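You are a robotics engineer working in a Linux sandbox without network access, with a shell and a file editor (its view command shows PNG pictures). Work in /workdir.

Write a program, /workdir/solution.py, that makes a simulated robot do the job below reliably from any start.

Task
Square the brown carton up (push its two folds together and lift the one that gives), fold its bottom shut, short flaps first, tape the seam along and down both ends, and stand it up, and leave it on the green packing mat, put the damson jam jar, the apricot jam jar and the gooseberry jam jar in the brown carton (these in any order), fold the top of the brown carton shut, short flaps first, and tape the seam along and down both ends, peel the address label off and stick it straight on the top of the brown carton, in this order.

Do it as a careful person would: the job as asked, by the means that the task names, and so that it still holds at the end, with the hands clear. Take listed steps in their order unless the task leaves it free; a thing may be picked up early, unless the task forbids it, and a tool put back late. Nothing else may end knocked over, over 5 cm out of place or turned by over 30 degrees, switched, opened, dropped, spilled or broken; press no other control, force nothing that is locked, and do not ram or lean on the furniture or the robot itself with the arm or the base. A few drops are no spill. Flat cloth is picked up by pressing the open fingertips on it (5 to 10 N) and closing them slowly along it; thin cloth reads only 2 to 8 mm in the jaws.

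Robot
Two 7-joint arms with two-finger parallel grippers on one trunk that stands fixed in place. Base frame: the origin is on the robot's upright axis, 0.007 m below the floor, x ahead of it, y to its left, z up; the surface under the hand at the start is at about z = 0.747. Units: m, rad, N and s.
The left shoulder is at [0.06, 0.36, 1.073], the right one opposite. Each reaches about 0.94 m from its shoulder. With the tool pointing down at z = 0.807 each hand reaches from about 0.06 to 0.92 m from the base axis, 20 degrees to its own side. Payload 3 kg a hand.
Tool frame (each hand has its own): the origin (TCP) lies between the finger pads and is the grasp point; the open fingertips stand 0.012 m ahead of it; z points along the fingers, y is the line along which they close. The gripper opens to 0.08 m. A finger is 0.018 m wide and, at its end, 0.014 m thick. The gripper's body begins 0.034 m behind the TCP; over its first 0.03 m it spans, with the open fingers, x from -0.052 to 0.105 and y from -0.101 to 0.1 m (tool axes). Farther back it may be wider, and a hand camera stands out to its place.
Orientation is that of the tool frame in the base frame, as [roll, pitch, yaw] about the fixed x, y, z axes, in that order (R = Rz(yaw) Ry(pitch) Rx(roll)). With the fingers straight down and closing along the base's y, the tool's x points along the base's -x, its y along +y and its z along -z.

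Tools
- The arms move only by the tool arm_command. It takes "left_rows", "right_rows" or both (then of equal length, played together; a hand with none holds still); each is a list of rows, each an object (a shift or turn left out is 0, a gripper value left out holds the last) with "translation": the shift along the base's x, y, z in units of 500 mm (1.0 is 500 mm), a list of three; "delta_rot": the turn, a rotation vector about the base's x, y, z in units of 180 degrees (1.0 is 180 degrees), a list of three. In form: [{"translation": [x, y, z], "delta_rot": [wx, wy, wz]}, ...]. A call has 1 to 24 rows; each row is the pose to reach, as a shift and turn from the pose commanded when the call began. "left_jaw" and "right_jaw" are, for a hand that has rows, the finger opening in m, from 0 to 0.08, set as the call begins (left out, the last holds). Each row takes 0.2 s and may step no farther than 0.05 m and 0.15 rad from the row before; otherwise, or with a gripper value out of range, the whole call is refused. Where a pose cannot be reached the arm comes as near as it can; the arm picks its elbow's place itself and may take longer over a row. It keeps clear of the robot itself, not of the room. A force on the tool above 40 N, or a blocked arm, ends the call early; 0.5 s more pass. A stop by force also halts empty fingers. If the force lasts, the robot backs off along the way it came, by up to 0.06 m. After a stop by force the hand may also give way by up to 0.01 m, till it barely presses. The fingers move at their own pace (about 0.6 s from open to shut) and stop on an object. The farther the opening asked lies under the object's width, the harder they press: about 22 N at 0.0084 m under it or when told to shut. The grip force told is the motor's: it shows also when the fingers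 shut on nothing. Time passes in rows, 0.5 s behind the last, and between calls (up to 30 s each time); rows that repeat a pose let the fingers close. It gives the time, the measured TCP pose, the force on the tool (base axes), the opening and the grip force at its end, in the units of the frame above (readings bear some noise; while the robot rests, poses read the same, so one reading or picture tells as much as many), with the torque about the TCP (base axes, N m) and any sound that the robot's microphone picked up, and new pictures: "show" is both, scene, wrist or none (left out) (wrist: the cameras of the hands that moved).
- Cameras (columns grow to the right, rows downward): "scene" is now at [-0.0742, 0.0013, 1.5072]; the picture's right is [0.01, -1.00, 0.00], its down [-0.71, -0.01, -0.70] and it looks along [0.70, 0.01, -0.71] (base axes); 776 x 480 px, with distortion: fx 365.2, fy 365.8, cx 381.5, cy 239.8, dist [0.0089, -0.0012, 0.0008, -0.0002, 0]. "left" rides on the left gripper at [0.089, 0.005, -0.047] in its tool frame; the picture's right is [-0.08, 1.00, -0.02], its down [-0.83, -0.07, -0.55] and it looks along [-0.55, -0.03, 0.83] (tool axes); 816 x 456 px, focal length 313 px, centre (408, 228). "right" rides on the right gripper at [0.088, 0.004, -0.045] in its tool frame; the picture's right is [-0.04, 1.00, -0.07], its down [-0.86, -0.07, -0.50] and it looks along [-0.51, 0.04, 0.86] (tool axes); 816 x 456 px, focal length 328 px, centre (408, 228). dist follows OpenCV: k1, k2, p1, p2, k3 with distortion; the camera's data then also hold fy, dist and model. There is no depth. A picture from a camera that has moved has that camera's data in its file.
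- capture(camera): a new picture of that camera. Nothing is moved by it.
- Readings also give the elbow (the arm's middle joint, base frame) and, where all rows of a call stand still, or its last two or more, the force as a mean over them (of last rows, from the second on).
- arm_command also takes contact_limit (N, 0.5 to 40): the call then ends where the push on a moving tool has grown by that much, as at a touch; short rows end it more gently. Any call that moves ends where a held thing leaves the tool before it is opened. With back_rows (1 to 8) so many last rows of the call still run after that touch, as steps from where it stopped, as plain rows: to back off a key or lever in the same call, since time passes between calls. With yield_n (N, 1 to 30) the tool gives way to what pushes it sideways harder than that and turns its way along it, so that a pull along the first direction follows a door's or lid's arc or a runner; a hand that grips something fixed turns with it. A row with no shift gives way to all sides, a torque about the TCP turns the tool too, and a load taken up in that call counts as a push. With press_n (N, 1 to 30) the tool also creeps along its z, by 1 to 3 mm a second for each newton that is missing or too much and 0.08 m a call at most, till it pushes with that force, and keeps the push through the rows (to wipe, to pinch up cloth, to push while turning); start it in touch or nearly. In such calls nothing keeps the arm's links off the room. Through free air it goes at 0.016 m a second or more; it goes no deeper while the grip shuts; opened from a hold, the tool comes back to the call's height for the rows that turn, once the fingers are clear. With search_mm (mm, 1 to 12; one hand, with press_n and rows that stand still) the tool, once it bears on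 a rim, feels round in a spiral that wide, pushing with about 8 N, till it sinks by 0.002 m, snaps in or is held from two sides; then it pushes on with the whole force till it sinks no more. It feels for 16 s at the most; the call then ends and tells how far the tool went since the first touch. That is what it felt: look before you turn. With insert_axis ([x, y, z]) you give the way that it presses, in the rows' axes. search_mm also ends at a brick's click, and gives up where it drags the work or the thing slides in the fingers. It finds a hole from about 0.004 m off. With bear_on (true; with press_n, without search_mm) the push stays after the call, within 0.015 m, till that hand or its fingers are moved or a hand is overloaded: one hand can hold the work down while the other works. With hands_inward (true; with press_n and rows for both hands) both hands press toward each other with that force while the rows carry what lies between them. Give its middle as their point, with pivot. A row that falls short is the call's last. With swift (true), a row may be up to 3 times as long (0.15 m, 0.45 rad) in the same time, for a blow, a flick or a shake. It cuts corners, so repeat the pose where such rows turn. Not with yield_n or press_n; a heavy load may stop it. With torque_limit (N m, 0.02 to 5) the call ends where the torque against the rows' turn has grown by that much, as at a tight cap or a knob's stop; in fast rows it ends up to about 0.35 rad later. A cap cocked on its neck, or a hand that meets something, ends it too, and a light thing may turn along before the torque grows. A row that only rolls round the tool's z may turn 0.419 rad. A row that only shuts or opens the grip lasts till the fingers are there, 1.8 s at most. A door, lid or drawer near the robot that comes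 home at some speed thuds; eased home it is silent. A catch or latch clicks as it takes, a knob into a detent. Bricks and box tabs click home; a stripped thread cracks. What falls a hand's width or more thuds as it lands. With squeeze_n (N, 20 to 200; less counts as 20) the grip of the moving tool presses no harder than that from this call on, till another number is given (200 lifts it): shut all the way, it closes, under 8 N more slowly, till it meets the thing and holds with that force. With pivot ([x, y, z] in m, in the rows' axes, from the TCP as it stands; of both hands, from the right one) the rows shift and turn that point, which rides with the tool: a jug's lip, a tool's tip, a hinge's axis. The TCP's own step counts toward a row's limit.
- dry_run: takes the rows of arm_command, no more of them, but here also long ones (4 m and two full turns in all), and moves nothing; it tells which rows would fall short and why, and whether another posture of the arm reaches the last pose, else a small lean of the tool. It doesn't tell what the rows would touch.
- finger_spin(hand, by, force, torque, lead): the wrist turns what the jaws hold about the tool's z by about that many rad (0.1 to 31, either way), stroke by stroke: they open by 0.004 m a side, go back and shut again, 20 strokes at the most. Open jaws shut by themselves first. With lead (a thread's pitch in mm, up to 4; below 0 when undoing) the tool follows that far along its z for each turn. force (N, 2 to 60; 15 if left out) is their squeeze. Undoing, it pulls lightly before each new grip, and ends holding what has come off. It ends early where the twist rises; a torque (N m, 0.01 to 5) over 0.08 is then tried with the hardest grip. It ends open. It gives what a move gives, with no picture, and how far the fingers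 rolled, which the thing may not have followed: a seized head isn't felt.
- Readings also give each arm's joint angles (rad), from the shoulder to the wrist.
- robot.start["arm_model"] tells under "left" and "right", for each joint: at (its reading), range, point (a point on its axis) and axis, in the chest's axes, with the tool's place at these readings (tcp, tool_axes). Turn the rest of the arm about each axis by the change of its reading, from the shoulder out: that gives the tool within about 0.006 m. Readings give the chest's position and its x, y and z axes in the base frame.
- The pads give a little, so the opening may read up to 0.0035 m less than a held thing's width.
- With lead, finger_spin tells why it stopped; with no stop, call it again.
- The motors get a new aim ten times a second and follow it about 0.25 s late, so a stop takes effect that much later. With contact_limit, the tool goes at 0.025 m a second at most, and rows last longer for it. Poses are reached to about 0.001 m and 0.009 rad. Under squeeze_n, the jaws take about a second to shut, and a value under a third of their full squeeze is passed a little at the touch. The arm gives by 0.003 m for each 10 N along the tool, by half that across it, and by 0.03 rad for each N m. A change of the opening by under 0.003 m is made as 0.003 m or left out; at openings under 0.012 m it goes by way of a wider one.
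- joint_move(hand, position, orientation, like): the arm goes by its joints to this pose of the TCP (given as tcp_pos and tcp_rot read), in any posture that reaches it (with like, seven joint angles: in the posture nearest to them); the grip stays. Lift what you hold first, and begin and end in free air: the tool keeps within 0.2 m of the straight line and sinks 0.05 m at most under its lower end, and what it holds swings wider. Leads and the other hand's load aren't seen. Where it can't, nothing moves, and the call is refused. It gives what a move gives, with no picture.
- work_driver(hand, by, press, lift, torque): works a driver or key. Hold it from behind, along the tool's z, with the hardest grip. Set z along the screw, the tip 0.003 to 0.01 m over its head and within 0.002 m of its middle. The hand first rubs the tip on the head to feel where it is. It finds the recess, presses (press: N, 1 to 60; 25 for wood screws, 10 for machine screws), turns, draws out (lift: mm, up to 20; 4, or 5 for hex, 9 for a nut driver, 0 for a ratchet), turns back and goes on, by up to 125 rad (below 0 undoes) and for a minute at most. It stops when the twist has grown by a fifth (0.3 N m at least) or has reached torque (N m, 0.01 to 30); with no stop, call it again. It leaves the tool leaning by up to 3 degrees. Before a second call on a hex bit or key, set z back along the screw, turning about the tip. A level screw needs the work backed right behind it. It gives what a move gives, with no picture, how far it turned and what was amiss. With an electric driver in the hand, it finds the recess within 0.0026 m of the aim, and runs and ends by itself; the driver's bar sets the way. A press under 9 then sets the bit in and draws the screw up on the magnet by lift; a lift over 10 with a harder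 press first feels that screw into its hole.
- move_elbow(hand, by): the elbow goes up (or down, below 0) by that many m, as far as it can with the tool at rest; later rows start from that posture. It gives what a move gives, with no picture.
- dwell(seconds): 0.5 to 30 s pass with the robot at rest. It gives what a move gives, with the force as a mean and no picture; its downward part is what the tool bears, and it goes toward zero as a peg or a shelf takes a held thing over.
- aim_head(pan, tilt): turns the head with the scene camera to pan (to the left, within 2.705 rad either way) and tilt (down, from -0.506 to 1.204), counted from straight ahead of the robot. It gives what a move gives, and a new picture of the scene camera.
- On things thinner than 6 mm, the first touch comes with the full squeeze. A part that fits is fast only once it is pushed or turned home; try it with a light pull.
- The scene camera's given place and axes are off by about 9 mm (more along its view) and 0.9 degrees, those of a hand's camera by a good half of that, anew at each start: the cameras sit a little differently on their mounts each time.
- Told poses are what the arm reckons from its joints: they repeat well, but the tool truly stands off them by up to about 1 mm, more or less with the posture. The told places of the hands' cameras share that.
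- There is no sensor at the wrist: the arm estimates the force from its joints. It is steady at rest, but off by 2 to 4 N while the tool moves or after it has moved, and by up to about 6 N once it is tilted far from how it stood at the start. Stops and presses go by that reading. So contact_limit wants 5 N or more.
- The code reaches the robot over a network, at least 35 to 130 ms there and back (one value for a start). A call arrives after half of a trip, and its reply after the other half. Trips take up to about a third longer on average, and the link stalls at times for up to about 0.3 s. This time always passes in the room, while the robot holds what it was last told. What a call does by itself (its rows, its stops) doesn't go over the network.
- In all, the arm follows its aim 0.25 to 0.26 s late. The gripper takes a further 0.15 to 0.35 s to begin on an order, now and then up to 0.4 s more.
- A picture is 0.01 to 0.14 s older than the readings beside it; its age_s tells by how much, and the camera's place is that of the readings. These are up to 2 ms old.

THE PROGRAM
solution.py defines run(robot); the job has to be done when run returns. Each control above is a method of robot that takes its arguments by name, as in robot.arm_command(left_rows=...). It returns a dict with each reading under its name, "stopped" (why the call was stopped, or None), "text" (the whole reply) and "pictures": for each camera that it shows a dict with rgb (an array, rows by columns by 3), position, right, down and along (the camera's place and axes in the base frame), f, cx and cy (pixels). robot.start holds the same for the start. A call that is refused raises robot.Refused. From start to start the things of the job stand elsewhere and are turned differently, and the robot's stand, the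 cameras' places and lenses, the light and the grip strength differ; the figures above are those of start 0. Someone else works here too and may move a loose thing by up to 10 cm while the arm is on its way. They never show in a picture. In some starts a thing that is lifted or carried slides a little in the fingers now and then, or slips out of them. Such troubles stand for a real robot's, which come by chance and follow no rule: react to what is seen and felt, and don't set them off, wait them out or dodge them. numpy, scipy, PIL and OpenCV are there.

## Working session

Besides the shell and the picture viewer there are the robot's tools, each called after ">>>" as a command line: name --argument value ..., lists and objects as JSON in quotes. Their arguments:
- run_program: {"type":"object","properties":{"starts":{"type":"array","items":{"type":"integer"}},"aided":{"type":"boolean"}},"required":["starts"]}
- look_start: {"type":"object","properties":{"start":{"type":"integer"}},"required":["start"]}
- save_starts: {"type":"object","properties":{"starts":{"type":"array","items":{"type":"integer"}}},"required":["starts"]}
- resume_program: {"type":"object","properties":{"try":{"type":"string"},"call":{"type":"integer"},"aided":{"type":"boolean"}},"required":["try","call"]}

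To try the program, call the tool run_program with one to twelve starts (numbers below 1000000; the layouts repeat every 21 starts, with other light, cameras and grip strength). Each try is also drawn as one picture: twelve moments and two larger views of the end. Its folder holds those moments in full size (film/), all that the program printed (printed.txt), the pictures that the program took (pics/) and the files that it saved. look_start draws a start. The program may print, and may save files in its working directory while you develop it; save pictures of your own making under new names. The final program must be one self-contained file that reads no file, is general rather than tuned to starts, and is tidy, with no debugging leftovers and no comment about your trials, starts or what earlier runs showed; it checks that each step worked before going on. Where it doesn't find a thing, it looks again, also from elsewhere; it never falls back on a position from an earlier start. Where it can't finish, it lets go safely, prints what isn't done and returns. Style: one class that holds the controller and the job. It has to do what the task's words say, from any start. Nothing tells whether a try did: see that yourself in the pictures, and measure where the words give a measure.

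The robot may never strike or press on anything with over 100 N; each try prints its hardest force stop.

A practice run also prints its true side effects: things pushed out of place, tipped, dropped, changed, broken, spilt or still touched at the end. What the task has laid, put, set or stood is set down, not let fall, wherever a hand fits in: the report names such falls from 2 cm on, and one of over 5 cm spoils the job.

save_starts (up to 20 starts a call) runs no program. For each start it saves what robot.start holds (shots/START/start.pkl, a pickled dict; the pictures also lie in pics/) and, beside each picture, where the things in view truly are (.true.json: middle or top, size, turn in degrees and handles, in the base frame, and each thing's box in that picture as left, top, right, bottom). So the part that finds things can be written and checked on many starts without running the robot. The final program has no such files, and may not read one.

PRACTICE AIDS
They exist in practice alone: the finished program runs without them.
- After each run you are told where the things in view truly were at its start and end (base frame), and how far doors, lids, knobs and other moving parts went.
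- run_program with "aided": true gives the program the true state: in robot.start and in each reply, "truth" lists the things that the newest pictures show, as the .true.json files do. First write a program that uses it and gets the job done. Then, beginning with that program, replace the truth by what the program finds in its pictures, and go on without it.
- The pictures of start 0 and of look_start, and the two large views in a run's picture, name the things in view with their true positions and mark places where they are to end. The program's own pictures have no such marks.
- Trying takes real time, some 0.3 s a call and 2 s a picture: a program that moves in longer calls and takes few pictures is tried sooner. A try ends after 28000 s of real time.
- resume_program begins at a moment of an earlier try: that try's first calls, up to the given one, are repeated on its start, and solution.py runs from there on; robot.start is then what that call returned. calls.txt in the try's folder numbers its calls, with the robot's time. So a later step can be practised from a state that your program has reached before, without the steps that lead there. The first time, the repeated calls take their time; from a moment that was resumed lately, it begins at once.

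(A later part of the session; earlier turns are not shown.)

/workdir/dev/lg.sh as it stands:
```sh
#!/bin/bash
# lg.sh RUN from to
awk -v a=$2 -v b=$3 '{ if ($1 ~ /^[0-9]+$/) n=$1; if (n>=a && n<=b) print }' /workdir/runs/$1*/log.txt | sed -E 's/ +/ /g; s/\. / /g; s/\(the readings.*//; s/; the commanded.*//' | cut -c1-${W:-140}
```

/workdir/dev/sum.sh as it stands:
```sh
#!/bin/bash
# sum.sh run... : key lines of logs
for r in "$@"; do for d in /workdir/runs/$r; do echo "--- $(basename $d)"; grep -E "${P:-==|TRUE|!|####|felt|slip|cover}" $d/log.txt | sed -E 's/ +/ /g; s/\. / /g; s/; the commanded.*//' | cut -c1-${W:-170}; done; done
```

```bash
cd /workdir; sed -n 1,400p src/d_job.py
```

```text
    # ------------------------------------------------------------------ keeping track

    def tour(self, aside=0.0):
        """Pictures of the whole table, with the hands' cameras turned every way."""
        def pose(hand, x, y, z, bearing, tilt):
            return vec(x - aside, SIDE[hand] * (y + aside), z + aside), leaning(heading(SIDE[hand] * bearing * DEG), tilt)

        for hand in SIDE:
            self.swing(hand, pose(hand, 0.5, 0.42, 1.1, 180, 10))
        shots = self.look('scene', *SIDE)
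        for view in ((0.56, 0.19, 1.03, 165, 0), (0.68, 0.24, 1.03, 30, -15), (0.64, 0.24, 1.08, 90, 15)):
            self.move_both(pose, view, jaw=0.08)
            shots += self.look(*SIDE)
        return shots

    def seek(self, name, find, shots=None):
        """Finds a thing in the given pictures, or else in new ones from elsewhere."""
        found = find(shots) if shots else None
        for aside in (0.0, 0.04, 0.08):
            found = found or find(self.tour(aside))
        if not found:
            raise RuntimeError(f'the {name} is not to be found')
        return found

    def home_in(self, hand, name, find, thing, hover):
        """Hovers over a thing and follows it till it is seen where the hand expects it."""
        def is_expected(found):
            return found and np.linalg.norm(found['place'] - thing['place']) < 0.012

        for _ in range(5):
            hover(thing)
            seen = find(self.look(hand, 'scene'), near=thing['place'])
            if is_expected(seen):
                return seen
            self.shift(hand, 0.06 * Z)
            if not seen:
                self.let_go()
                seen = self.seek(name, find)
                if is_expected(seen):
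                    hover(seen)
                    return seen
            thing = seen
        raise RuntimeError(f'the {name} cannot be pinned down')

    def expect(self, stance, place, yaw):
        """The carton as it would be in another stance and place."""
        return {**self.box, 'stance': stance, 'yaw': yaw, 'place': vec(*place[:2], self.table + STANCES[stance][1])}

    def inspect(self, loose=None, others=()):
        """Looks at the carton from three sides; others are the stances that it may have instead of the expected."""
        for aside in (0.0, 0.05, 0.1):
            self.stand_by(aside=aside)
            self.move_both(self.aim.get, (), jaw=0.08)
            self.shots = self.look('scene', *SIDE)
            box = self.find_carton(self.shots, self.box, loose)
            if box['match'] < 0.55:
                guesses = [self.expect(stance, box['place'], self.box['yaw'] + quarter * np.pi / 2)
                           for stance in {self.box['stance'], *others} for quarter in (0, -1, 1)]
                guesses += [{**self.box, 'angle': angle * DEG} for angle in (2, 45) if loose == 'angle']
                box = max([box] + [self.find_carton(self.shots, guess, loose) for guess in guesses],
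                          key=lambda found: found['score'])
            if box['match'] > 0.35:
                self.box = box
                return
        raise RuntimeError('the carton is not to be made out')

    def check_unmoved(self):
        """Breaks off if card now shows where the last look saw the table, or the mat where it saw card."""
        before, now = self.shots[0], self.look('scene')[0]
        pixels = self.project(now, self.table_top(0.005, near=self.box['place'], span=0.3)[:, None] + ring(0.005, [0], 6))
        changed = (self.shows(before, pixels, ['table', 'mat']) & self.shows(now, pixels, ['card'])
                   | self.shows(before, pixels, ['card']) & self.shows(now, pixels, ['mat']))
        if changed.all(1).sum() > 25:
            raise InterruptedError('the carton has moved')

    def attempt(self, action, *arguments):
        try:
            action(*arguments)
            return True
        except InterruptedError:
            self.let_go()
            return False

    def achieve(self, action, done, tries=3, **expected):
        """Repeats an action on the carton, with a look after each time, till it has worked."""
        for _ in range(tries):
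            if done():
                return True
            self.attempt(action)
            self.inspect(**expected)
        return done()

    @staticmethod
    def require(fact, failure):
        if not fact:
            raise RuntimeError(failure)

    def is_at(self, goal, distance, angle):
        return (np.linalg.norm((self.box['place'] - goal['place'])[:2]) < distance
                and abs(wrap(self.box['yaw'] - goal['yaw'])) < angle * DEG)

    def ahead_and_left(self):
        return turn(Z, self.box['yaw']).T[:2]

    # ------------------------------------------------------------------ making room

    def survey(self):
        """Finds everything, and chooses where to square the carton (bay), work on it (bench) and keep the jars."""
        self.box = self.seek('carton', self.find_flat_carton)
        shots = self.overview[0]
        self.balance(shots)
        self.mat = self.seek('mat', self.find_mat, shots)
        self.gun = self.seek('tape gun', self.find_gun, shots)
        self.label = self.seek('label', self.find_label, shots)
        for kind, name in LIDS.items():
            self.jars[kind] = self.seek(name + ' jar', partial(self.find_jar, kind=kind), shots)
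        self.plan(shots)

    def plan(self, shots):
        feeder = posed(self.label, np.vstack([border(0.12, 0.12) + 0.04 * X, border(*LABEL[:2])]))
        roll = np.vstack(self.gun_shape(self.gun)[0][0][::2])
        handle = posed(self.gun, grid(np.linspace(-0.188, -0.06, 6), (-0.037, -0.017), [0]))
        hands, cameras = ((-0.118, 0.118), (-0.28, 0.16)), ((-0.035, 0.035), (-0.37, 0.23))
        x, y, _ = self.mat['place']

        def merit(bay):
            room = min(clearance(np.vstack([feeder, roll]), bay, hands, cameras).min(),
                       clearance(handle, bay, hands).min(), 0.02)
            return (room + 0.1 * min(clearance(handle, bay, cameras).min(), 0.01) - 0.03 * abs(bay['yaw'])
                    - abs(bay['place'] - 0.67 * X) @ (0.06, 0.03, 0))

        places = grid(np.arange(max(0.6, x - 0.13), x + 0.01, 0.01), y + np.arange(-0.1, 0.13, 0.01), [self.table])
        self.bay = max(({'place': place, 'yaw': yaw} for place in places for yaw in np.arange(-12, 13, 4) * DEG), key=merit)
        easiest = vec(0.66, min(-0.06, 0.66 - x, feeder[:, 1].min() - 0.215), self.table)
        on_mat = np.clip((easiest - self.mat['place']) @ turn(Z, self.mat['yaw']), (-0.028, -0.09, 0), (0.028, 0.09, 0))
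        place = posed(self.mat, on_mat)
        lack = np.hypot(*(place - SHOULDER)[:2]) - 0.68
        self.bench = {'place': place, 'yaw': np.clip(min(self.mat['yaw'] / 2, -2.2 * lack), -0.14, 0)}

        spots = posed(self.mat, grid(np.arange(-0.15, 0.1, 0.01), np.arange(-0.615, -0.35, 0.01), [0]))
        bare = self.share(shots, (spots[:, None] + ring(0.05, [0], 8))[:, :, None], ['table']).min(1)
        room = np.min([clearance(spots, self.gun, ((-0.19, 0.125), (-0.075, 0.055)), ((-0.135, -0.04), (-0.13, 0.075))),
                       clearance(spots, self.bay, hands, cameras), 0.8 - np.hypot(*(spots - SHOULDER).T[:2]),
                       *[np.hypot(*(spots - jar['place']).T[:2]) - 0.03 for jar in self.jars.values()]], axis=0)
        for kind in LIDS:
            self.spots[kind] = spots[np.argmax(np.minimum(room, 0.05) + 0.1 * np.minimum(bare, 0.25)
                                               - spots @ (0.01, 0.02, 0))]
            room[np.linalg.norm(spots - self.spots[kind], axis=1) < 0.078] = -1

    def lift_jar(self, kind):
        """Takes a jar by its lid with the right hand; returns the tool's axes."""
        def finger_room(jar, out):
            gaps = [np.linalg.norm(jar['place'] + offset * np.cross(out, Z) - other['place'])
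                    for name, other in self.jars.items() if name != kind for offset in (-0.04, 0.04)]
            return min([0.037, *gaps])

        def grip_pose(jar, above):
            reach = (jar['place'] - SHOULDER) * (1, 1, 0)
            lack = np.linalg.norm(reach) - 0.75
            out = max((turn(Z, twist) @ unit(reach) for twist in (0, 0.3, -0.3, 0.6, -0.6)), key=partial(finger_room, jar))
            axes = leaning(out, -280 * lack / (out @ unit(reach))) if lack > 0.02 else leaning(-out, 0)
            return vec(*jar['place'][:2], self.table + JAR_GRIP) - above * axes[:, 2], axes

        def hover(jar):
            self.swing('right', grip_pose(jar, 0.16))
            self.move('right', grip_pose(jar, 0.056), jaw=0.062)

        find = partial(self.find_jar, kind=kind)
        jar = self.jars[kind] = self.home_in('right', LIDS[kind] + ' jar', find, self.jars[kind], hover)
        self.move('right', moved(grip_pose(jar, 0), 0.03 * Z), grip_pose(jar, 0), step=0.008)
        self.grasp('right', 0.034, 0.056)
        self.shift('right', 0.03 * Z, step=0.006)
        self.move('right', grip_pose(jar, 0.1), step=0.02)
        return self.aim['right'][1]

    def park_jar(self, kind):
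        spot, axes = self.spots[kind], self.lift_jar(kind)
        down = vec(*spot[:2], self.table + JAR_GRIP), axes
        self.move('right', moved(down, 0.09 * Z), moved(down, 0.018 * Z), step=0.025)
        self.jars[kind] = {'place': spot + JAR * Z}
        self.parked.add(kind)
        self.move('right', down, step=0.004)
        self.grip('right', 0.062)
        self.shift('right', 0.13 * Z)

    def make_room(self):
        self.survey()
        for kind in sorted(LIDS, key=lambda lid: np.linalg.norm(self.jars[lid]['place'] - SHOULDER)):
            self.require(any(self.attempt(self.park_jar, kind) for _ in range(4)), 'a jar is in the way')
        self.inspect()
        self.achieve(self.drag, lambda: self.is_at(self.bay, 0.008, 4), tries=6)
        self.require(self.is_at(self.bay, 0.02, 12), 'the flat carton will not slide')

    def drag(self):
        """Slides the flat carton toward the bay under the fingertips; circling helps it to follow a wide turn."""
        hand = 'left' if max(posed(thing, -0.06 * Y)[1] for thing in (self.box, self.bay)) > 0.03 else 'right'
        twist = np.clip(wrap(self.bay['yaw'] - self.box['yaw']), -1.6, 1.6)
        bearing = (wrap(self.box['yaw'] + twist / 2 - SIDE[hand] * 0.6, np.pi) + SIDE[hand] * (np.pi / 2 + 0.6)
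                   - twist / 2)

        def pose(thing, share, height):
            return posed(thing, vec(0, -0.06, height)), leaning(heading(bearing + share * twist), 0)

        self.shift('right' if hand == 'left' else 'left', -0.15 * SIDE[hand] * Y)
        self.swing(hand, pose(self.box, 0, 0.16))
        self.move(hand, pose(self.box, 0, 0.1), jaw=0.08)
        self.check_unmoved()
        self.move(hand, pose(self.box, 0, 0.029), step=0.015)
        self.touch(hand, 0.02)
        height = self.aim[hand][0][2] - self.table
        circles = int(abs(twist) / (35 * DEG) + 0.8)
        way = [pose(self.bay, 0 if circles else 1.2, height)]
        way += [moved(pose(self.bay, 1.15 * k, height), 0.02 * (X - heading(2 * np.pi * circles * k)))
                for k in np.linspace(0, 1, 12 * circles + 1)[1:]]
        self.move(hand, *way, step=0.014)
        self.box = self.expect('lying', self.bay['place'], self.box['yaw'] + 0.9 * twist)
        self.shift(hand, 0.2 * Z)

    # ------------------------------------------------------------------ erecting the carton

    def fold_pose(self, hand, across, height, tilt):
        """The fingertips' inner edge beside the lying carton."""
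        left = self.ahead_and_left()[1]
        point = vec(*self.box['place'][:2], self.felt.get(hand, self.table) + height) + across * left
        return tip(point, leaning(SIDE[hand] * left, tilt), -0.009)

    def push_square(self):
        """Pushes the two folds together, lifts the right one and bends it past square, for it springs back."""
        start = max(self.box['angle'] / DEG, 2) if self.box['angle'] > 5 * DEG else 2

        def pose(hand, angle, gap=0.0, above=0.0):
            eased = min(1, angle / 34)
            slide = np.diff(np.interp((start, angle), (25, 70), (0, -0.04)))[0]
            if hand == 'left':
                across = 0.0927 + 0.006 * eased + np.interp(angle, (68, 84, 92), (0, 0.012, 0.026))
                return self.fold_pose(hand, across + slide + gap, 0.0025 + 0.005 * eased + above, 7.5 + 10.5 * eased)
            across = -0.092 - 0.007 * eased - WIDTH * np.cos(angle * DEG)
            height = 0.0045 + WIDTH * np.sin(angle * DEG) - 0.005 * eased + np.interp(angle, (100, 135), (0, 0.002))
            return self.fold_pose(hand, across + slide - gap, height + above, 4)

        self.move_both(pose, (start, 0.018, 0.11), jaw=0.05)
        self.check_unmoved()
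        self.move_both(pose, (start, 0.018, 0.005), step=0.02)
        if not self.felt and start == 2:
            self.feel_table()
        self.move_both(pose, (start, 0.014), (start,), step=0.004)
        self.move_both(pose, *[(angle,) for angle in np.linspace(start, max(start, 92), 46)])
        left = self.ahead_and_left()[1]
        self.shift('left', 0.01 * left, 0.02 * left + 0.1 * Z, 0.17 * left + 0.2 * Z)
        self.move('right', *[pose('right', angle) for angle in range(94, 135, 2)])
        self.wait(8)
        self.move('right', *[pose('right', angle, 0, 0.002) for angle in range(130, 99, -5)], pose('right', 96, 0, 0.012),
                  pose('right', 92, 0, 0.08))
        self.box = {**self.box, 'angle': np.pi / 2, 'place': self.box['place'] - 0.04 * (start < 45) * left}

    def feel_table(self):
        """Touches the table beside both folds, and tunes the cameras to the height found."""
        felt = {}
        for hand, across in (('right', -0.255), ('left', 0.115)):
            self.move(hand, self.fold_pose(hand, across, 0.007, 0))
            felt[hand] = self.table + 0.007 - self.touch(hand, 0.02)
        self.felt, self.table = felt, np.mean(list(felt.values()))
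        self.calibrate(0.0004)
        self.box = self.expect('lying', self.box['place'], self.box['yaw'])

    def square_up(self):
        self.achieve(self.push_square, lambda: self.box['angle'] > 80 * DEG, tries=4, loose='angle')
        self.require(self.box['angle'] > 70 * DEG, 'the carton will not open')

    def tip_up(self, stance, yaw):
        """Takes the lying carton by its upper near flap and tips it up over its far edge onto the bench."""
        ahead, left = self.ahead_and_left()
        corners = (self.panels(self.box) - vec(0, 0, self.table)) @ turn(Z, self.box['yaw'])
        depth = STANCES[stance][1]
        middle = corners[::3].mean((0, 1))
        height = corners[::3].mean(1)[:, 2].max()
        length = depth + 0.056 + (SHORT_RIM if self.box['stance'] == 'on end' else LONG_RIM)
        edge = ahead * (middle[0] + depth) + left * middle[1] + self.table * Z
        x, y, _ = self.bench['place']
        goal = vec(min(x, 0.66 - 0.3 * y * (stance == 'upright')), y, self.table)
        reach = edge - length * ahead - SHOULDER
        skew = np.clip(np.arctan2(reach[1], reach[0]) - 30 * DEG - wrap(self.box['yaw']), -0.3, 0.15)

        def pose(share, back=0.0):
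            tilt = turn(Z, wrap(self.box['yaw']) * (1 - share)) @ turn(Y, share * np.pi / 2)
            pivot = edge + share * (goal - height / 2 * X - edge)
            return pivot + tilt @ vec(-length - back, 0, height), tilt @ frame(heading(skew), -Y)

        self.swing('right', moved(pose(0, 0.03), (0.33 - height) * Z))
        self.move('right', pose(0, 0.045), jaw=0.04, step=0.03)
        self.check_unmoved()
        self.move('right', pose(0), step=0.015)
        self.grasp('right', 0.0015, 0.008)
        self.move('right', *[pose(share) for share in np.linspace(0.125, 1, 8)], step=0.015, swivel=0.07)
        self.box = self.expect(stance, goal, yaw)
        self.grip('right', 0.04)
        self.shift('right', 0.04 * Z, vec(-0.06, -0.04, 0.09), step=0.02)

    def pinch_pose(self, box, wall, aside=0.0, tilt=15):
        """The hand on the standing flap in that direction of the carton's frame; the far one is bent in, for reach."""
        side = turn(Z, box['yaw'] + wall[0] * np.cos(self.box['angle'])) @ np.cross(wall, Z)
        crease = posed(box, wall * (END, FLANK, 0) + (SHORT_RIM if wall[0] else LONG_RIM) * Z)
        bend = turn(side, 5 * DEG * wall[0])
        return crease + aside * side + bend @ Z * 0.057, bend @ leaning(side, tilt)

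    def slide_to(self, goal, wall):
        """Slides and turns the standing carton by one flap."""
        start = dict(self.box)

        def pose(share):
            return self.pinch_pose({'place': start['place'] + share * (goal['place'] - start['place']) * (1, 1, 0),
                                    'yaw': start['yaw'] + share * wrap(goal['yaw'] - start['yaw'])}, wall)

        self.move('right', moved(pose(0), 0.045 * Z), jaw=0.05)
        self.check_unmoved()
        self.move('right', pose(0), step=0.015)
        self.grasp('right', 0.0015, 0.008)
        self.move('right', *[pose(share) for share in np.linspace(0.125, 1, 8)], step=0.015, swivel=0.1)
        self.box = self.expect(start['stance'], goal['place'], goal['yaw'])
        self.grip('right', 0.04)
        self.shift('right', 0.04 * Z, vec(-0.04, -0.04, 0.08), step=0.02)

    def crease_bottom_short_flaps(self):
        """Bends both short flaps deep into the inverted carton, so that they spring back to level."""
        def pose(hand, outward, height, tilt=30):
            out = SIDE[hand] * self.ahead_and_left()[0]
            axes = leaning(out, tilt, self.ahead_and_left()[1])
            return tip(self.box['place'] + out * (END + outward) + Z * (SHORT_RIM + height), axes, y=-SIDE[hand] * 0.04)

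        for hand in SIDE:
            self.swing(hand, pose(hand, 0.03, 0.15))
        self.move_both(pose, (0.03, 0.1), jaw=0.08)
        self.check_unmoved()
        self.move_both(pose, (0.03, 0.055))
        way = [(-0.035, 0.02), (-0.03, 0), (-0.028, -0.018), (-0.024, -0.026), (-0.019, -0.03, 25)]
        self.move_both(pose, (-0.02, 0.045), *way, (-0.016, -0.031, 22.5), step=0.008)
        self.wait(10)
        self.box['flaps'][BOTTOM, SHORT] = np.pi / 2
        self.move_both(pose, *way[::-1], (-0.035, 0.04), (0, 0.14), step=0.012)

    def flap_pose(self, hand, angle, radius, tilt, above=0.0, face=1):
        """Both fingertips on the outer (face 1) or inner face of the long flap on that hand's side."""
        out = SIDE[hand] * self.ahead_and_left()[1]
        point = self.on_flap(out, FLANK, LONG_RIM + above, angle, radius, face)
        return tip(point, leaning(out, tilt), -0.0085 * face)

    def end_flap_pose(self, hand, angle, radius, above=0.0, *, face, tilt, aside, finger):
        """One fingertip on a short flap: the near one for the left hand, the far one for the right."""
        ahead, out = SIDE[hand] * self.ahead_and_left()
        axes = leaning(out, tilt)
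        point = self.on_flap(-ahead, END, SHORT_RIM + above, angle, radius, face) + aside * out
        return tip(point, axes, 0.0085, -finger * np.sign(axes[:, 1] @ ahead))

    def on_flap(self, out, distance, rim, angle, radius, face):
        cos, sin = np.cos(angle * DEG), np.sin(angle * DEG)
        return (self.box['place'] + out * distance + Z * rim + radius * (Z * cos - out * sin)
                + face * BOARD / 2 * (out * cos + Z * sin))

    def crease_bottom_long_flaps(self):
        self.move_both(self.flap_pose, (-25, 0.055, 20, 0.06), jaw=0.04)
        self.check_unmoved()
        self.move_both(self.flap_pose, (-25, 0.055, 20))
        way = [(angle, np.interp(angle, (15, 60), (0.052, 0.045)), 20) for angle in (0, 15, 30, 45, 60, 72, 83, 95)]
        self.move_both(self.flap_pose, *way, step=0.008, softly=True)
        self.wait(10)
        self.box['flaps'][BOTTOM, LONG] = 52 * DEG
        self.move_both(self.flap_pose, *way[:2:-1], (20, 0.09, 20), (0, 0.13, 20), step=0.012)

    def shut_bottom(self):
        def flaps(which):
            return self.box['flaps'][BOTTOM, which].min() / DEG

        def turn_to(goal):
            return self.achieve(lambda: self.slide_to(goal, -Y), lambda: self.is_at(goal, 0.035, 9))

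        self.require(self.achieve(lambda: self.tip_up('inverted', np.pi / 2), lambda: self.box['stance'] == 'inverted',
                                  others=['lying']), 'the carton will not stand on its top flaps')
        place = np.minimum(self.bench['place'], (0.665, 1, 1))
        for _ in range(3):
            self.require(turn_to({'place': place, 'yaw': np.pi / 2}), 'the carton will not turn')
            self.box['flaps'][BOTTOM, SHORT] = 0
            self.achieve(self.crease_bottom_short_flaps, lambda: flaps(SHORT) > 45, loose=BOTTOM)
            self.require(turn_to({'place': place + 0.01 * X, 'yaw': 2 * DEG}), 'the carton will not turn')
            if self.achieve(self.crease_bottom_long_flaps, lambda: flaps(LONG) > 35, tries=2, loose=BOTTOM):
                return
        raise RuntimeError('the bottom flaps will not fold')

    def tumble(self):
        """Takes the inverted carton between both hands and lays it on its far end."""
        start, left = self.box['place'], self.ahead_and_left()[1]
        goal = self.expect('on end', vec(0.7, self.bench['place'][1]), self.box['yaw'])

        def pose(hand, gap, share, above=0.0):
            out, tilt = SIDE[hand] * left, turn(left, share * np.pi / 2)
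            hold = start + share * (goal['place'] - start) + tilt @ (0.022 * Z - 0.055 * np.cross(left, Z))
            return tip(hold + (0.074 + gap) * out + above * Z, tilt @ turn(left, -38 * DEG) @ frame(-out, Z))

        for hand in SIDE:
            self.swing(hand, pose(hand, 0.07, 0, 0.16))
```

```bash
cd /workdir; sed -n 400,760p src/d_job.py
```

```text
            self.swing(hand, pose(hand, 0.07, 0, 0.16))
        self.move_both(pose, (0.04, 0, 0.07), jaw=0.04)
        self.check_unmoved()
        self.move_both(pose, (0.015, 0, 0.02), (0.01, 0), step=0.02)
        self.move_both(pose, (-0.006, 0), step=0.005)
        self.move_both(pose, *[(-0.006, k, 0.008 + 0.05 * abs(np.sin(np.pi * k)) ** 0.9) for k in np.linspace(0, 1, 13)],
                       step=0.01, swivel=0.07)
        self.box = goal
        self.move_both(pose, (-0.006, 1), (0.012, 1), step=0.004)
        self.move_both(pose, (0.02, 1, 0.04), (0.08, 1, 0.17), step=0.03)

    def stand_up(self):
        def turn_over():
            if self.box['stance'] == 'inverted':
                self.tumble()
            else:
                self.tip_up('upright', 0.0)

        self.require(self.achieve(turn_over, lambda: self.box['stance'] == 'upright', tries=6,
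                                  others=['inverted', 'on end', 'on its side', 'upright']), 'the carton will not stand')
        self.achieve(lambda: self.slide_to(self.bench, X), lambda: self.is_at(self.bench, 0.005, 2))
        self.require(self.is_at(self.bench, 0.02, 8), 'the carton will not slide onto the mat')

    # ------------------------------------------------------------------ taping

    def gun_pose(self, gun, above=0.0):
        """The hand on the lying gun's handle, leaning back so that the handle's end is propped against it."""
        return posed(gun, HANDLE + above * vec(-0.3, 0, 1)), leaning(-heading(gun['yaw']), 17)

    def take_gun(self):
        def hover(gun):
            self.swing('right', self.gun_pose(gun, 0.16))
            self.move('right', self.gun_pose(gun, 0.1), jaw=0.08)

        self.gun = self.home_in('right', 'tape gun', self.find_gun, self.gun, hover)
        self.gun_home = self.gun_home or self.gun
        self.move('right', self.gun_pose(self.gun, 0.03), jaw=0.05, step=0.015)
        self.move('right', self.gun_pose(self.gun), step=0.005, contact_limit=14)
        self.grasp('right', 0.016, 0.028)
        self.shift('right', 0.02 * Z, step=0.005)
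        self.move('right', self.gun_pose(self.gun, 0.15), step=0.015)

    def hold_of_gun(self, slip=(0, 0, 0)):
        """The gun's origin and axes in the tool frame, after it slid by (x, z) and drooped in the fingers."""
        axes = leaning(-X, 17).T @ turn(Y, slip[2])
        return axes @ (vec(slip[0], 0, slip[1]) - HANDLE), axes

    def gauge_gun(self):
        """Sees from the side how far the gun has slid in the hand, if by more than the pictures' noise."""
        self.move('left', (self.aim['left'][0], leaning(Y, 50)))
        shots = self.look('scene', 'left')
        place, axes = self.pose('right')
        (solids, kinds), = self.gun_shape({'place': 0 * Z, 'yaw': 0})

        def shape(state):
            origin, held = self.hold_of_gun(state['slip'])
            return [([place + (origin + solid @ held.T) @ axes.T for solid in solids], kinds)]

        fits = [self.fit(shots, shape, {'slip': droop * Z}, {'slip': vec(0.005, 0.003, 0.04)}, (6, 4, 3, 3))
                for droop in (0, -0.1, 0.1, -0.2, 0.2)]
        seen = max(fits, key=lambda fitted: fitted['match'] * (1 - 1.5 * abs(fitted['slip'][2])))
        return seen['slip'] * (seen['match'] > 0.2 and (abs(seen['slip']) > (0.007, 0.007, 0.06)).any())

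    def roller_pose(self, slip, roller, axes):
        """The tool pose that puts the gun's roller there, with the gun's axes so."""
        origin, held = self.hold_of_gun(slip)
        return roller - axes @ held.T @ (origin + held @ ROLLER), axes @ held.T

    def return_gun(self):
        self.gun, self.gun_home = self.gun_home, None
        self.move('right', self.gun_pose(self.gun, 0.15), step=0.03, swivel=0.1)
        self.move('right', moved(self.gun_pose(self.gun), 0.03 * Z), step=0.02)
        self.move('right', self.gun_pose(self.gun), step=0.004)
        self.grip('right', 0.05)
        self.move('right', self.gun_pose(self.gun, 0.17), step=0.02)

    def lay_tape(self, end):
        """Lays tape up the far end, along the seam and down the near end while the left hand holds the flaps down.

        Tells whether it was heard to take all the way down both ends.
        """
        ahead, left = self.ahead_and_left()
        top, slip, stuck = self.box['place'] + LID * Z, np.zeros(3), []

        def gun(along, height, pitch, aside=0.0):
            nose = ahead * np.cos(pitch * DEG) - Z * np.sin(pitch * DEG)
            return self.roller_pose(slip, top + along * ahead + height * Z - aside * left,
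                                    np.column_stack([nose, np.cross(nose, left), -left]))

        def holder(along, aside, height, tilt=42, bearing=28):
            out = turn(Z, -bearing * DEG) @ -ahead
            return tip(top + along * ahead + aside * left + height * Z, leaning(out, tilt), 0.0085)

        def roll(*stages, step=0.004):
            self.move('right', *[gun(*stage) for stage in stages], step=step, swivel=0.06)

        def press_on(side, depth, pitch):
            """Presses the roller on one end, bit by bit and at last with a tap, till tape is heard to run off."""
            roll((0.126 * side - 0.003, -depth, pitch - 2), (0.121 * side - 0.002, -depth, pitch), step=0.008)
            idle = self.force('right')
            for distance in np.arange(0.115, 0.102, -0.003):
                roll((distance * side, -depth, pitch))
                if self.heard('rip') or (self.force('right') - idle) @ ahead * side > 8:
                    break
            if not self.heard('rip'):
                roll(*[((distance + gap) * side, -depth, pitch) for gap in (0.01, 0.01, -0.005)], step=0.016)
            stuck.append(self.heard('rip'))
            roll((0.126 * side - 0.003, -depth, pitch - 2), step=0.008)

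        self.move('right', gun(0.1, 0.1, 30, 0.22), step=0.025, swivel=0.1)
        slip = self.gauge_gun()
        self.swing('left', holder(-0.072, 0, 0.11, 37))
        self.check_unmoved()
        self.move('left', holder(-0.072, 0, 0.045), jaw=0.07, step=0.01)
        self.move('left', holder(-0.072, 0, 0.006), holder(-0.072, 0, -0.0078), jaw=0.044, step=0.006, softly=True)
        self.move('right', gun(0.13, 0.03, 72), gun(0.127, -0.015, 81), step=0.02, swivel=0.08)
        for depth in LEG[::-1]:
            press_on(1, depth, 87)
        roll((0.12, 0.022, 78), (0.092, 0.024, 82), (0.092, 0.017, 82), step=0.008)
        self.touch('right', 0.018)
        slip[0] += self.aim['right'][0][2] - gun(0.092, 0.0065, 82)[0][2]
        roll((-0.009, 0.0063, 82))
        self.box['flaps'][end] = np.pi / 2
        self.move('left', holder(-0.08, 0, 0.04), holder(-0.06, 0.11, 0.05, 35, 70), holder(0.04, 0.075, 0.03, 35, 90),
                  jaw=0.08, step=0.02)
        self.move('left', *[holder(0.04, 0.062, height, 35, 90) for height in (0.006, -0.008)], step=0.008, softly=True)
        roll((-0.009, 0.0055, 82), (-0.097, 0.0067, 72))
        roll((-0.1, 0.022, 70), (-0.11, 0.022, 32), (-0.129, 0.016, 30), step=0.008)
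        for depth in LEG:
            press_on(-1, depth, 32)
        roll((-0.145, -LEG[-1], 30), (-0.15, 0, 30, 0.1), (-0.1, 0.08, 30, 0.2), step=0.012)
        self.shift('left', 0.03 * Z, 0.14 * Z + 0.06 * left - 0.04 * ahead)
        return all(stuck)

    def tape_cover(self):
        """The share of the seam that shows more orange than the card to either side of it."""
        strips = posed(self.box, grid(np.linspace(-0.094, 0.094, 12), (-0.047, -0.011, 0.011, 0.047), [LID]))
        tints = [self.sample(shot, shot.hue, strips).sum(-1).reshape(-1, 4) @ vec(-0.5, 0.5, 0.5, -0.5)
                 for shot in self.shots]
        return (np.nan_to_num(tints).max(0) > 0.17).mean()

    def tape(self, end):
        for _ in range(3):
            self.require(any(self.attempt(self.take_gun) for _ in range(4)), 'the tape gun cannot be held')
            try:
                ends_taped = self.lay_tape(end)
            except InterruptedError:
                ends_taped = False
                for hand in SIDE:
                    self.attempt(self.shift, hand, 0.05 * Z, vec(0, 0.1 * SIDE[hand], 0.14))
            if 0.012 < self.reply['right_grip_width'] < 0.03:
                self.attempt(self.return_gun)
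            self.inspect()
            if ends_taped and self.tape_cover() > 0.95:
                return
        self.require(self.tape_cover() > 0.8, 'the tape does not hold')

    # ------------------------------------------------------------------ filling and shutting

    def flare_long_flaps(self):
        def pose(hand, angle, radius=0.05, above=0.0):
            return self.flap_pose(hand, angle, radius, np.interp(angle, (-90, 0), (5, 18)), above, face=-1)

        self.move_both(pose, (18, 0.055, 0.05), jaw=0.08)
        self.check_unmoved()
        self.move_both(pose, (18, 0.055), step=0.02)
        self.move_both(pose, *[(angle,) for angle in range(0, -106, -15)], step=0.008)
        self.wait(5)
        self.box['flaps'][TOP, LONG] = -60 * DEG
        self.move_both(pose, (-90, 0.05, 0.03), (-60, 0.05, 0.14), step=0.015)

    def hold_far_flap(self):
        pose = self.pinch_pose(self.box, X, 0.035, 19)
        self.move('right', moved(pose, 0.045 * Z - 0.01 * X), jaw=0.06)
        self.check_unmoved()
        self.move('right', pose, step=0.02)
        if self.box['flaps'][TOP, 1] < 25 * DEG:
            self.grasp('right', 0.0015, 0.008)

    def flare_near_flap(self):
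        pose = partial(self.end_flap_pose, 'left', face=-1, tilt=19, aside=0.022, finger=-0.04)
        self.hold_far_flap()
        self.move('left', pose(-20, 0.055, 0.06), pose(14, 0.055, 0.035), pose(14, 0.055), jaw=0.08)
        self.move('left', *[pose(angle, 0.05) for angle in range(0, -106, -15)], step=0.008)
        self.wait(5)
        self.box['flaps'][TOP, 3] = -60 * DEG
        self.move('left', pose(-90, 0.05, 0.03), pose(-60, 0.05, 0.13), step=0.015)
        self.grip('right', 0.05)
        self.shift('right', vec(-0.01, 0, 0.045), vec(-0.08, -0.08, 0.11), step=0.02)

    def seat_pose(self, seat):
        return posed(self.box, vec(*seat, JAR_GRIP + 2.4 * BOARD - LID)), leaning(-self.ahead_and_left()[0], 0)

    def load_jar(self, kind, seat):
        down = self.seat_pose(seat)
        self.lift_jar(kind)
        self.shift('right', 0.08 * Z, step=0.025)
        self.move('right', moved(down, 0.17 * Z), moved(down, 0.11 * Z), step=0.025, swivel=0.1)
        self.move('right', moved(down, 0.018 * Z), step=0.01)
        self.move('right', down, step=0.003)
        self.grip('right', self.reply['right_grip_width'] + 0.009)
        self.shift('right', 0.05 * Z, step=0.01)

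    def jar_is_in(self, kind, seat):
        self.move('right', moved(self.seat_pose(seat), 0.165 * Z))
        inside = posed(self.box, patch(LENGTH - 0.04, WIDTH - 0.04, 21) + 0.01 * Z)
        return self.agreement(self.look('right'), [(ring(0.01, [0]), self.lid_colours(kind))], inside).max() > 0.8

    def fill(self):
        """Bends the top flaps out of the hand's way and sets the jars in."""
        for flare, which in ((self.flare_long_flaps, LONG), (self.flare_near_flap, 3)):
            self.require(self.achieve(flare, lambda: self.box['flaps'][TOP, which].max() < -40 * DEG, loose=TOP),
                         'the top flaps will not open')
        for kind, seat in zip(LIDS, ((-0.06, -0.014), (-0.002, 0.018), (0.046, -0.018))):
            for _ in range(4):
                self.attempt(self.load_jar, kind, seat)
                is_in = self.jar_is_in(kind, seat)
                self.inspect(loose=TOP)
                if is_in:
                    del self.jars[kind]
                    break
            else:
                raise RuntimeError(f'the {LIDS[kind]} jar is not in the carton')

    def crease_top(self):
        """Folds the short flaps in and, while the far one is held down, the long flaps over them."""
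        near = partial(self.end_flap_pose, 'left', face=1, tilt=20, aside=0.045, finger=-0.054)
        far = partial(self.end_flap_pose, 'right', face=1, tilt=17, aside=0.045, finger=0.04)
        rising = [(-72, 0.06), (-45, 0.056), (-20, 0.052), (0, 0.05)]
        self.hold_far_flap()
        self.move('left', near(-78, 0.085, 0.12), near(-78, 0.085), jaw=0.08)
        self.move('left', *[near(*stage) for stage in rising + [(30, 0.046), (60, 0.04), (75, 0.037), (91, 0.035)]],
                  step=0.008)
        self.grip('right', 0.08)
        self.move('right', *[far(*stage) for stage in ((0, 0.046), (20, 0.046), (45, 0.05), (70, 0.056), (82, 0.06),
                                                       (92, 0.06))], step=0.008)
        for hand in SIDE:
            self.shift(hand, 0.06 * Z, step=0.015)
            self.move(hand, self.flap_pose(hand, -78, 0.085, 10, 0.06), self.flap_pose(hand, -78, 0.085, 10))
            self.move(hand, *[self.flap_pose(hand, angle, radius, np.interp(angle, (-70, 0, 60), (10, 20, 23)))
                              for angle, radius in rising + [(30, 0.048), (60, 0.045), (80, 0.045), (94, 0.045)]],
                      step=0.008, softly=True)
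        self.wait(10)
        self.box['flaps'][TOP] = vec(47, 88, 47, 88) * DEG
        self.move_both(self.flap_pose, (70, 0.05, 22), (40, 0.05, 21), (0, 0.05, 20, 0.05), (0, 0.05, 20, 0.12), step=0.012)

    def shut_top(self):
        def is_folded():
            return self.box['flaps'][TOP, LONG].min() > 30 * DEG and self.box['flaps'][TOP, SHORT].min() > 5 * DEG

        self.require(self.achieve(self.crease_top, is_folded, loose=TOP), 'the top flaps will not fold')
        self.box['flaps'][TOP, SHORT] = np.pi / 2

    # ------------------------------------------------------------------ labelling

    def label_pose(self, thing, along, height, slope):
        """The fingertips, one above the other, sloping down along a label's length.

        The wrist cannot bend straight up from the forearm, so the fingers point a little to one side of it.
        """
        reach = self.label['place'] - SHOULDER * (1, -1, 1)
        off = wrap(self.label['yaw'] - np.arctan2(reach[1], reach[0]))
        side = 1 if off > -8 * DEG else -1
        fingers = heading(thing['yaw']) * np.cos(slope * DEG) - Z * np.sin(slope * DEG)
        axes = frame(fingers, heading(thing['yaw'] + side * np.pi / 2)) @ turn(Y, max(22 * DEG - side * off, 0))
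        return tip(posed(thing, vec(along, 0, height)), axes)

    def peel_label(self):
        def hover(label):
            self.swing('left', self.label_pose(label, -0.06, 0.13, 35))
            self.move('left', self.label_pose(label, -0.05, 0.08, 40), jaw=0.04)

        self.label = self.home_in('left', 'label', self.find_label, self.label, hover)
        pose = partial(self.label_pose, self.label)
        self.move('left', pose(-0.07, 0.02, 30), step=0.02)
        self.move('left', pose(-0.055, 0.007, 30), pose(-0.0275, 0.004, 30), step=0.008)
        self.grip('left', 0.012)
        self.grip('left', 0, squeeze=20)
        self.move('left', pose(-0.008, 0.1, 30), step=0.003)

    def lay_label(self):
        """Lays the label's free end on the carton, where the right hand holds it while the left comes off its glue."""
        ahead, left = self.ahead_and_left()
        spot = {**self.box, 'place': posed(self.box, vec(-0.036, 0.035, LID))}
        pose = partial(self.label_pose, spot, slope=35)
        pin = tip(posed(spot, 0.034 * X), leaning(unit(ahead - left), 22, 2 * ahead - left))
        way = [moved(pin, shift) for shift in (0.17 * Z - 0.26 * left, 0.04 * Z + 0.01 * ahead - 0.12 * left, 0.025 * Z)]
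        self.grip('left', 0, squeeze=20)
        self.move('left', moved(self.aim['left'], 0.04 * Z), pose(-0.017, 0.11), pose(-0.017, 0.055), step=0.015, swivel=0.07)
        self.move('left', pose(-0.017, 0.042), pose(-0.025, 0.022), step=0.004)
        self.move('right', *way, jaw=0)
        self.move('right', moved(pin, 0.009 * Z), step=0.006)
        self.touch('right', 0.016)
        self.grip('left', 0.012)
        self.move('left', pose(-0.055, 0.032), step=0.003)
        self.move('right', *way[::-1], step=0.025)
        self.move('left', pose(-0.06, 0.16), step=0.02)

    def find_stuck_label(self):
        marks = [(patch(0.07, 0.044, 3), ['white']), (border(0.11, 0.08), but('white'))]
        found = self.locate(self.shots, marks, 2 * LID, 0.012, np.arange(-90, 90, 12) * DEG, self.box['place'])
        label = self.settle(self.shots, self.sheet_shape(LABEL, 'white'), found)
        return label if label['match'] > 0.4 else None

    def press_label(self, label):
        axes = leaning(self.ahead_and_left()[1], 20)
        self.move('left', tip(label['place'] + 0.03 * Z, axes), jaw=0)
        for spot in posed(label, grid((0, 0.028, -0.028), (0, 0.018, -0.018), [0])):
            self.move('left', moved(self.aim['left'], 0.012 * Z), tip(spot + 0.007 * Z, axes), tip(spot - 0.003 * Z, axes),
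                      step=0.01, softly=True)
        self.shift('left', 0.15 * Z)

    def stick_label(self):
        on_feeder, pressed = True, False
        for _ in range(4):
            label = self.find_stuck_label()
            if label:
                pressed = self.attempt(self.press_label, label)
            elif not on_feeder or self.attempt(self.peel_label):
                self.attempt(self.lay_label)
            self.inspect()
            if pressed:
                break
            on_feeder = self.find_label(self.shots, self.label['place'])
        label = self.find_stuck_label()
        self.require(pressed and label, 'the label is not on the carton')
        self.require(abs(wrap(label['yaw'] - self.box['yaw'], np.pi)) < 10 * DEG, 'the label is askew')

    # ------------------------------------------------------------------ the job

    def steps(self):
        return [('make room', self.make_room), ('square the carton up', self.square_up),
                ('fold its bottom shut', self.shut_bottom), ('tape its bottom', partial(self.tape, BOTTOM)),
                ('stand it on the mat', self.stand_up), ('put the jars in', self.fill),
                ('fold its top shut', self.shut_top), ('tape its top', partial(self.tape, TOP)),
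                ('stick the label on', self.stick_label)]

    def work(self):
        steps = self.steps()
        for index, (_, step) in enumerate(steps):
            try:
                step()
            except (RuntimeError, InterruptedError) as trouble:
                self.let_go()
                print(f'Not done ({trouble}):', ', '.join(name for name, _ in steps[index:]))
                return
        print('The carton is packed, taped and labelled.')


def run(robot):
    Packer(robot).work()
```

```bash
cd /workdir/dev; P='!|slip|ends F|cover 0' ./sum.sh '071_*'
```

```text
--- 071_start108
 slip [ 0 -0 -0.]
 slip [ 0 -0 -0.]
--- 071_start109
 slip [ 0 0 -0.]
 slip [-0 0 -0.]
--- 071_start111
 slip [ 0 -0 -0.]
 slip [ 0 0 -0.]
--- 071_start113
 slip [ 0 0 -0.]
 slip [ 0 -0 -0.]
--- 071_start114
 slip [0 0 0.]
494 t799 take_gun<act:1085 R[ 0.688 -0.577 0.915] F[1 1 2] w0.0000 ! stopped in row 10 (right hand): the held thing left the tool
494 !! SNAG stopped in row 10 (right hand): the held thing left the tool
 slip [0 0 0.]
 cover ends False
 slip [0 0 0.]
--- 071_start116
 slip [ 0 0 -0.]
226 t356 roll<press_on:1139 R[ 0.81 -0.069 1.064] F[-3 3 -5] w0.0000 ! heard: thud stopped in row 2 (right hand): the held thing left the tool
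226 !! SNAG stopped in row 2 (right hand): the held thing left the tool
--- 071_start120
 slip [ 0 -0 0.]
 slip [ 0 -0 0.]
--- 071_start121
39 t61 lift_jar<park_jar:818 R[ 0.624 -0.257 0.82 ] F[-1 1 0] w0.0320 ! stopped in row 5 (right hand): the held thing left the tool
39 !! SNAG stopped in row 5 (right hand): the held thing left the tool
 slip [ 0 0 -0.]
 slip [ 0 0 -0.]
--- 071_start123
212 t344 take_gun<act:1085 R[ 0.754 -0.41 0.842] F[-1 -1 -2] w0.0000 ! stopped in row 5 (right hand): the held thing left the tool
212 !! SNAG stopped in row 5 (right hand): the held thing left the tool
 slip [ 0 0 -0.]
 slip [ 0 0 -0.]
--- 071_start125
 slip [ 0 0 -0.]
 slip [ 0 0 -0.]
--- 071_start136
25 t37 grip<grasp:204 R[ 0.556 -0.307 0.797] F[0 1 1] w0.0407 ! stopped in row 1 (right hand): the force on the tool passed its limit at 40 N (the readings are from after
25 !! SNAG stopped in row 1 (right hand): the force on the tool passed its limit at 40 N (the readings are from after the stop)
 slip [ 0 -0 -0.]
 slip [ 0 -0 -0.]
--- 071_start141
 slip [ 0 0 -0.]
 slip [ 0 0 -0.]
```

```bash
cd /workdir/dev; ./lg.sh 071_start116 205 250; cat ../runs/071_start116/printed.txt; ls ../runs/071_start116 ../runs/071_start116/film; echo; ./lg.sh 071_start136 15 45
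```

```text
205 t321 swing<hover:260 R[ 0.683 -0.413 0.928] F[-1 2 1] w0.0800 
206 t322 hover<home_in:1077 R[ 0.702 -0.414 0.868] F[ 1 -1 0] w0.0800 
207 t323 wait<look:212 L[0.655 0.165 1.078] F[ 1 -1 2] w0.0800 R[ 0.702 -0.414 0.868] F[0 0 0] w0.0800 
 homed tape gun [ 0.801 -0.387 0.738] -0.3 0.55 []
210 t326 take_gun<act:1081 R[ 0.721 -0.413 0.797] F[0 0 2] w0.0499 
211 t328 take_gun<act:1082 R[ 0.73 -0.413 0.767] F[-1 0 2] w0.0499 
212 t329 grip<grasp:204 R[ 0.73 -0.413 0.767] F[-2 1 1] w0.0218 
213 t330 take_gun<act:1084 R[ 0.73 -0.413 0.787] F[ 1 2 -4] w0.0218 
214 t333 take_gun<act:1085 R[ 0.685 -0.413 0.917] F[ 0 1 -4] w0.0218 
215 t337 lay_tape<lay_tape:1154 R[ 0.647 -0.296 1.125] F[-3 3 -9] w0.0218 
216 t338 gauge_gun<gauge_gun:1094 L[0.655 0.165 1.079] F[ 0 -2 2] w0.0800 
217 t339 wait<look:212 L[0.655 0.165 1.078] F[ 0 -2 2] w0.0800 R[ 0.647 -0.296 1.125] F[-3 3 -8] w0.0218 
 slip [ 0 0 -0.]
220 t344 swing<lay_tape:260 L[ 0.602 -0.077 1.031] F[1 0 1] w0.0800 
221 t345 wait<look:212 L[ 0.602 -0.077 1.031] F[1 0 1] w0.0800 R[ 0.647 -0.296 1.125] F[-3 4 -8] w0.0218 
223 t347 lay_tape<lay_tape:1158 L[ 0.602 -0.076 0.966] F[ 0 -1 2] w0.0698 
224 t350 lay_tape<lay_tape:1159 L[ 0.601 -0.078 0.92 ] F[-2 -1 17] w0.0433 
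225 t354 lay_tape<lay_tape:1160 R[ 0.807 -0.069 1.072] F[ -3 3 -10] w0.0218 
226 t356 roll<press_on:1139 R[ 0.81 -0.069 1.064] F[-3 3 -5] w0.0000 ! heard: thud stopped in row 2 (right hand): the held thing left the to
226 !! SNAG stopped in row 2 (right hand): the held thing left the tool
227 t358 act<tape:1488 L[0.601 0.022 1.059] F[-1 -1 5] w0.0441 
228 t359 act<tape:1488 R[ 0.81 -0.169 1.204] F[-2 5 -7] w0.0000 
229 t363 swing<stand_by:260 L[0.655 0.166 1.077] F[-1 -2 1] w0.0441 
230 t368 swing<stand_by:260 R[ 0.655 -0.315 1.078] F[ 0 1 -1] w0.0000 
231 t369 inspect<inspect:699 L[0.655 0.166 1.077] F[ 0 -1 3] w0.0800 R[ 0.655 -0.315 1.078] F[ 0 1 -1] w0.0800 
232 t370 wait<look:212 L[0.655 0.166 1.077] F[ 0 -1 3] w0.0800 R[ 0.655 -0.315 1.078] F[ 0 1 -1] w0.0800 
235 == inspect inverted [ 0.675 -0.075 0.857] yaw 2.9 ang 88.9 [53 90 54 90 1 0 1 1.] match 0.85
236 t374 swing<hover:260 R[ 0.682 -0.413 0.927] F[0 1 1] w0.0800 
237 t375 hover<home_in:1077 R[ 0.7 -0.413 0.867] F[ 0 -1 0] w0.0800 
238 t376 wait<look:212 L[0.655 0.166 1.077] F[ 2 -2 2] w0.0800 R[ 0.7 -0.413 0.867] F[0 0 1] w0.0800 
241 t378 home_in<home_in:681 R[ 0.699 -0.413 0.927] F[0 0 0] w0.0800 
242 t379 grip<let_go:204 L[0.655 0.166 1.077] F[ 0 -2 2] w0.0800 
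243 t380 let_go<home_in:280 L[0.655 0.172 1.097] F[-2 -4 3] w0.0800 
244 t381 grip<let_go:204 R[ 0.7 -0.413 0.927] F[0 0 0] w0.0800 
245 t383 let_go<home_in:280 R[ 0.694 -0.413 1.017] F[ 0 1 -1] w0.0800 
246 t385 swing<tour:260 L[0.5 0.42 1.1 ] F[-1 -1 1] w0.0800 
247 t387 swing<tour:260 R[ 0.5 -0.42 1.1 ] F[1 1 0] w0.0800 
248 t388 wait<look:212 L[0.5 0.42 1.1 ] F[0 0 1] w0.0800 R[ 0.5 -0.42 1.1 ] F[0 1 0] w0.0800 
Not done (the tape gun is not to be found): tape its bottom, stand it on the mat, put the jars in, fold its top shut, tape its top, stick the label on
../runs/071_start116:
calls.txt
film
film.png
hist.pkl
log.txt
pics
printed.txt
solution.py
state_0.pkl
state_107.pkl
state_143.pkl
state_159.pkl
state_175.pkl
state_18.pkl
state_190.pkl
state_204.pkl
state_235.pkl
state_64.pkl
state_85.pkl

../runs/071_start116/film:
00_0s.png
01_38s.png
02_71s.png
03_102s.png
04_130s.png
05_160s.png
06_239s.png
07_292s.png
08_345s.png
09_377s.png
10_409s.png
11_451s.png

15 t18 tour<seek:658 L[0.64 0.241 1.08 ] F[ 1 0 -1] w0.0801 R[ 0.64 -0.24 1.08] F[ 0 1 -2] w0.0801 
16 t19 wait<look:212 L[0.64 0.24 1.08] F[ 0 0 -1] w0.0801 R[ 0.64 -0.24 1.08] F[ 1 2 -1] w0.0801 
18 == survey lying [ 0.697 -0.088 0.74 ] yaw 21.1 ang 2.0 [0 0 0 0 0 0 0 0.] match 0.83
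 mat [ 0.73 -0.18 0.74] -6.4 0.59
 gun [ 0.747 -0.556 0.74 ] 36.3 0.75
 label [0.755 0.12 0.815] -13.4 0.90
 bay [ 0.65 -0.13 0.74] 0.0 0.00
 bench [ 0.702 -0.181 0.74 ] -3.2 0.00
 jars [array([ 0.578, -0.387, 0.803]), array([ 0.553, -0.307, 0.803]), array([ 0.783, -0.448, 0.804])] spots [array([ 0.512, -0.774, 0.74 ])
19 t30 swing<hover:260 R[ 0.553 -0.307 0.955] F[0 1 2] w0.0801 cpu 9
20 t32 hover<home_in:812 R[ 0.553 -0.307 0.851] F[1 0 2] w0.0620 
21 t33 wait<look:212 L[0.64 0.241 1.08 ] F[0 0 0] w0.0801 R[ 0.553 -0.307 0.851] F[ 2 -1 2] w0.0620 
 homed apricot jar [ 0.556 -0.307 0.802] 0.0 0.86 []
24 t35 lift_jar<park_jar:816 R[ 0.556 -0.307 0.794] F[1 0 1] w0.0620 
25 t37 grip<grasp:204 R[ 0.556 -0.307 0.797] F[0 1 1] w0.0407 ! stopped in row 1 (right hand): the force on the tool passed its limit at 40 
25 !! SNAG stopped in row 1 (right hand): the force on the tool passed its limit at 40 N 
26 t37 grip<let_go:204 L[0.64 0.241 1.08 ] F[0 0 0] w0.0801 
27 t39 let_go<make_room:280 L[0.64 0.245 1.099] F[1 0 0] w0.0801 
28 t40 grip<let_go:204 R[ 0.556 -0.307 0.797] F[0 1 0] w0.0548 
29 t44 let_go<make_room:280 R[ 0.555 -0.307 1.019] F[1 2 0] w0.0548 
30 t45 swing<hover:260 R[ 0.555 -0.307 0.955] F[ 2 -1 0] w0.0548 
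31 t46 hover<home_in:812 R[ 0.555 -0.307 0.851] F[0 0 0] w0.0616 
32 t47 wait<look:212 L[0.64 0.245 1.099] F[0 0 0] w0.0801 R[ 0.555 -0.307 0.851] F[1 0 0] w0.0616 
 homed apricot jar [ 0.555 -0.307 0.802] 0.0 0.89 []
35 t50 lift_jar<park_jar:816 R[ 0.555 -0.307 0.795] F[0 0 1] w0.0616 
36 t52 grip<grasp:204 R[ 0.555 -0.307 0.797] F[ 2 -1 1] w0.0405 
37 t53 lift_jar<park_jar:818 R[ 0.555 -0.308 0.824] F[ 3 -1 -3] w0.0405 
38 t54 lift_jar<park_jar:819 R[ 0.555 -0.308 0.895] F[ 0 0 -4] w0.0405 
39 t60 park_jar<act:825 R[ 0.592 -0.783 0.813] F[ 0 0 -2] w0.0405 
40 t61 park_jar<act:828 R[ 0.592 -0.783 0.797] F[1 2 2] w0.0405 
41 t63 grip<park_jar:204 R[ 0.592 -0.783 0.797] F[2 2 0] w0.0625 
42 t64 park_jar<act:830 R[ 0.592 -0.783 0.925] F[ 2 1 -2] w0.0625 
43 t66 swing<hover:260 R[ 0.578 -0.387 0.955] F[2 2 0] w0.0625 
44 t67 hover<home_in:812 R[ 0.578 -0.387 0.852] F[1 1 0] w0.0625 
45 t68 wait<look:212 L[0.64 0.245 1.099] F[ 0 -1 -2] w0.0801 R[ 0.578 -0.387 0.851] F[ 1 1 -1] w0.0625 
 homed damson jar [ 0.58 -0.387 0.802] 0.0 0.84 []
```

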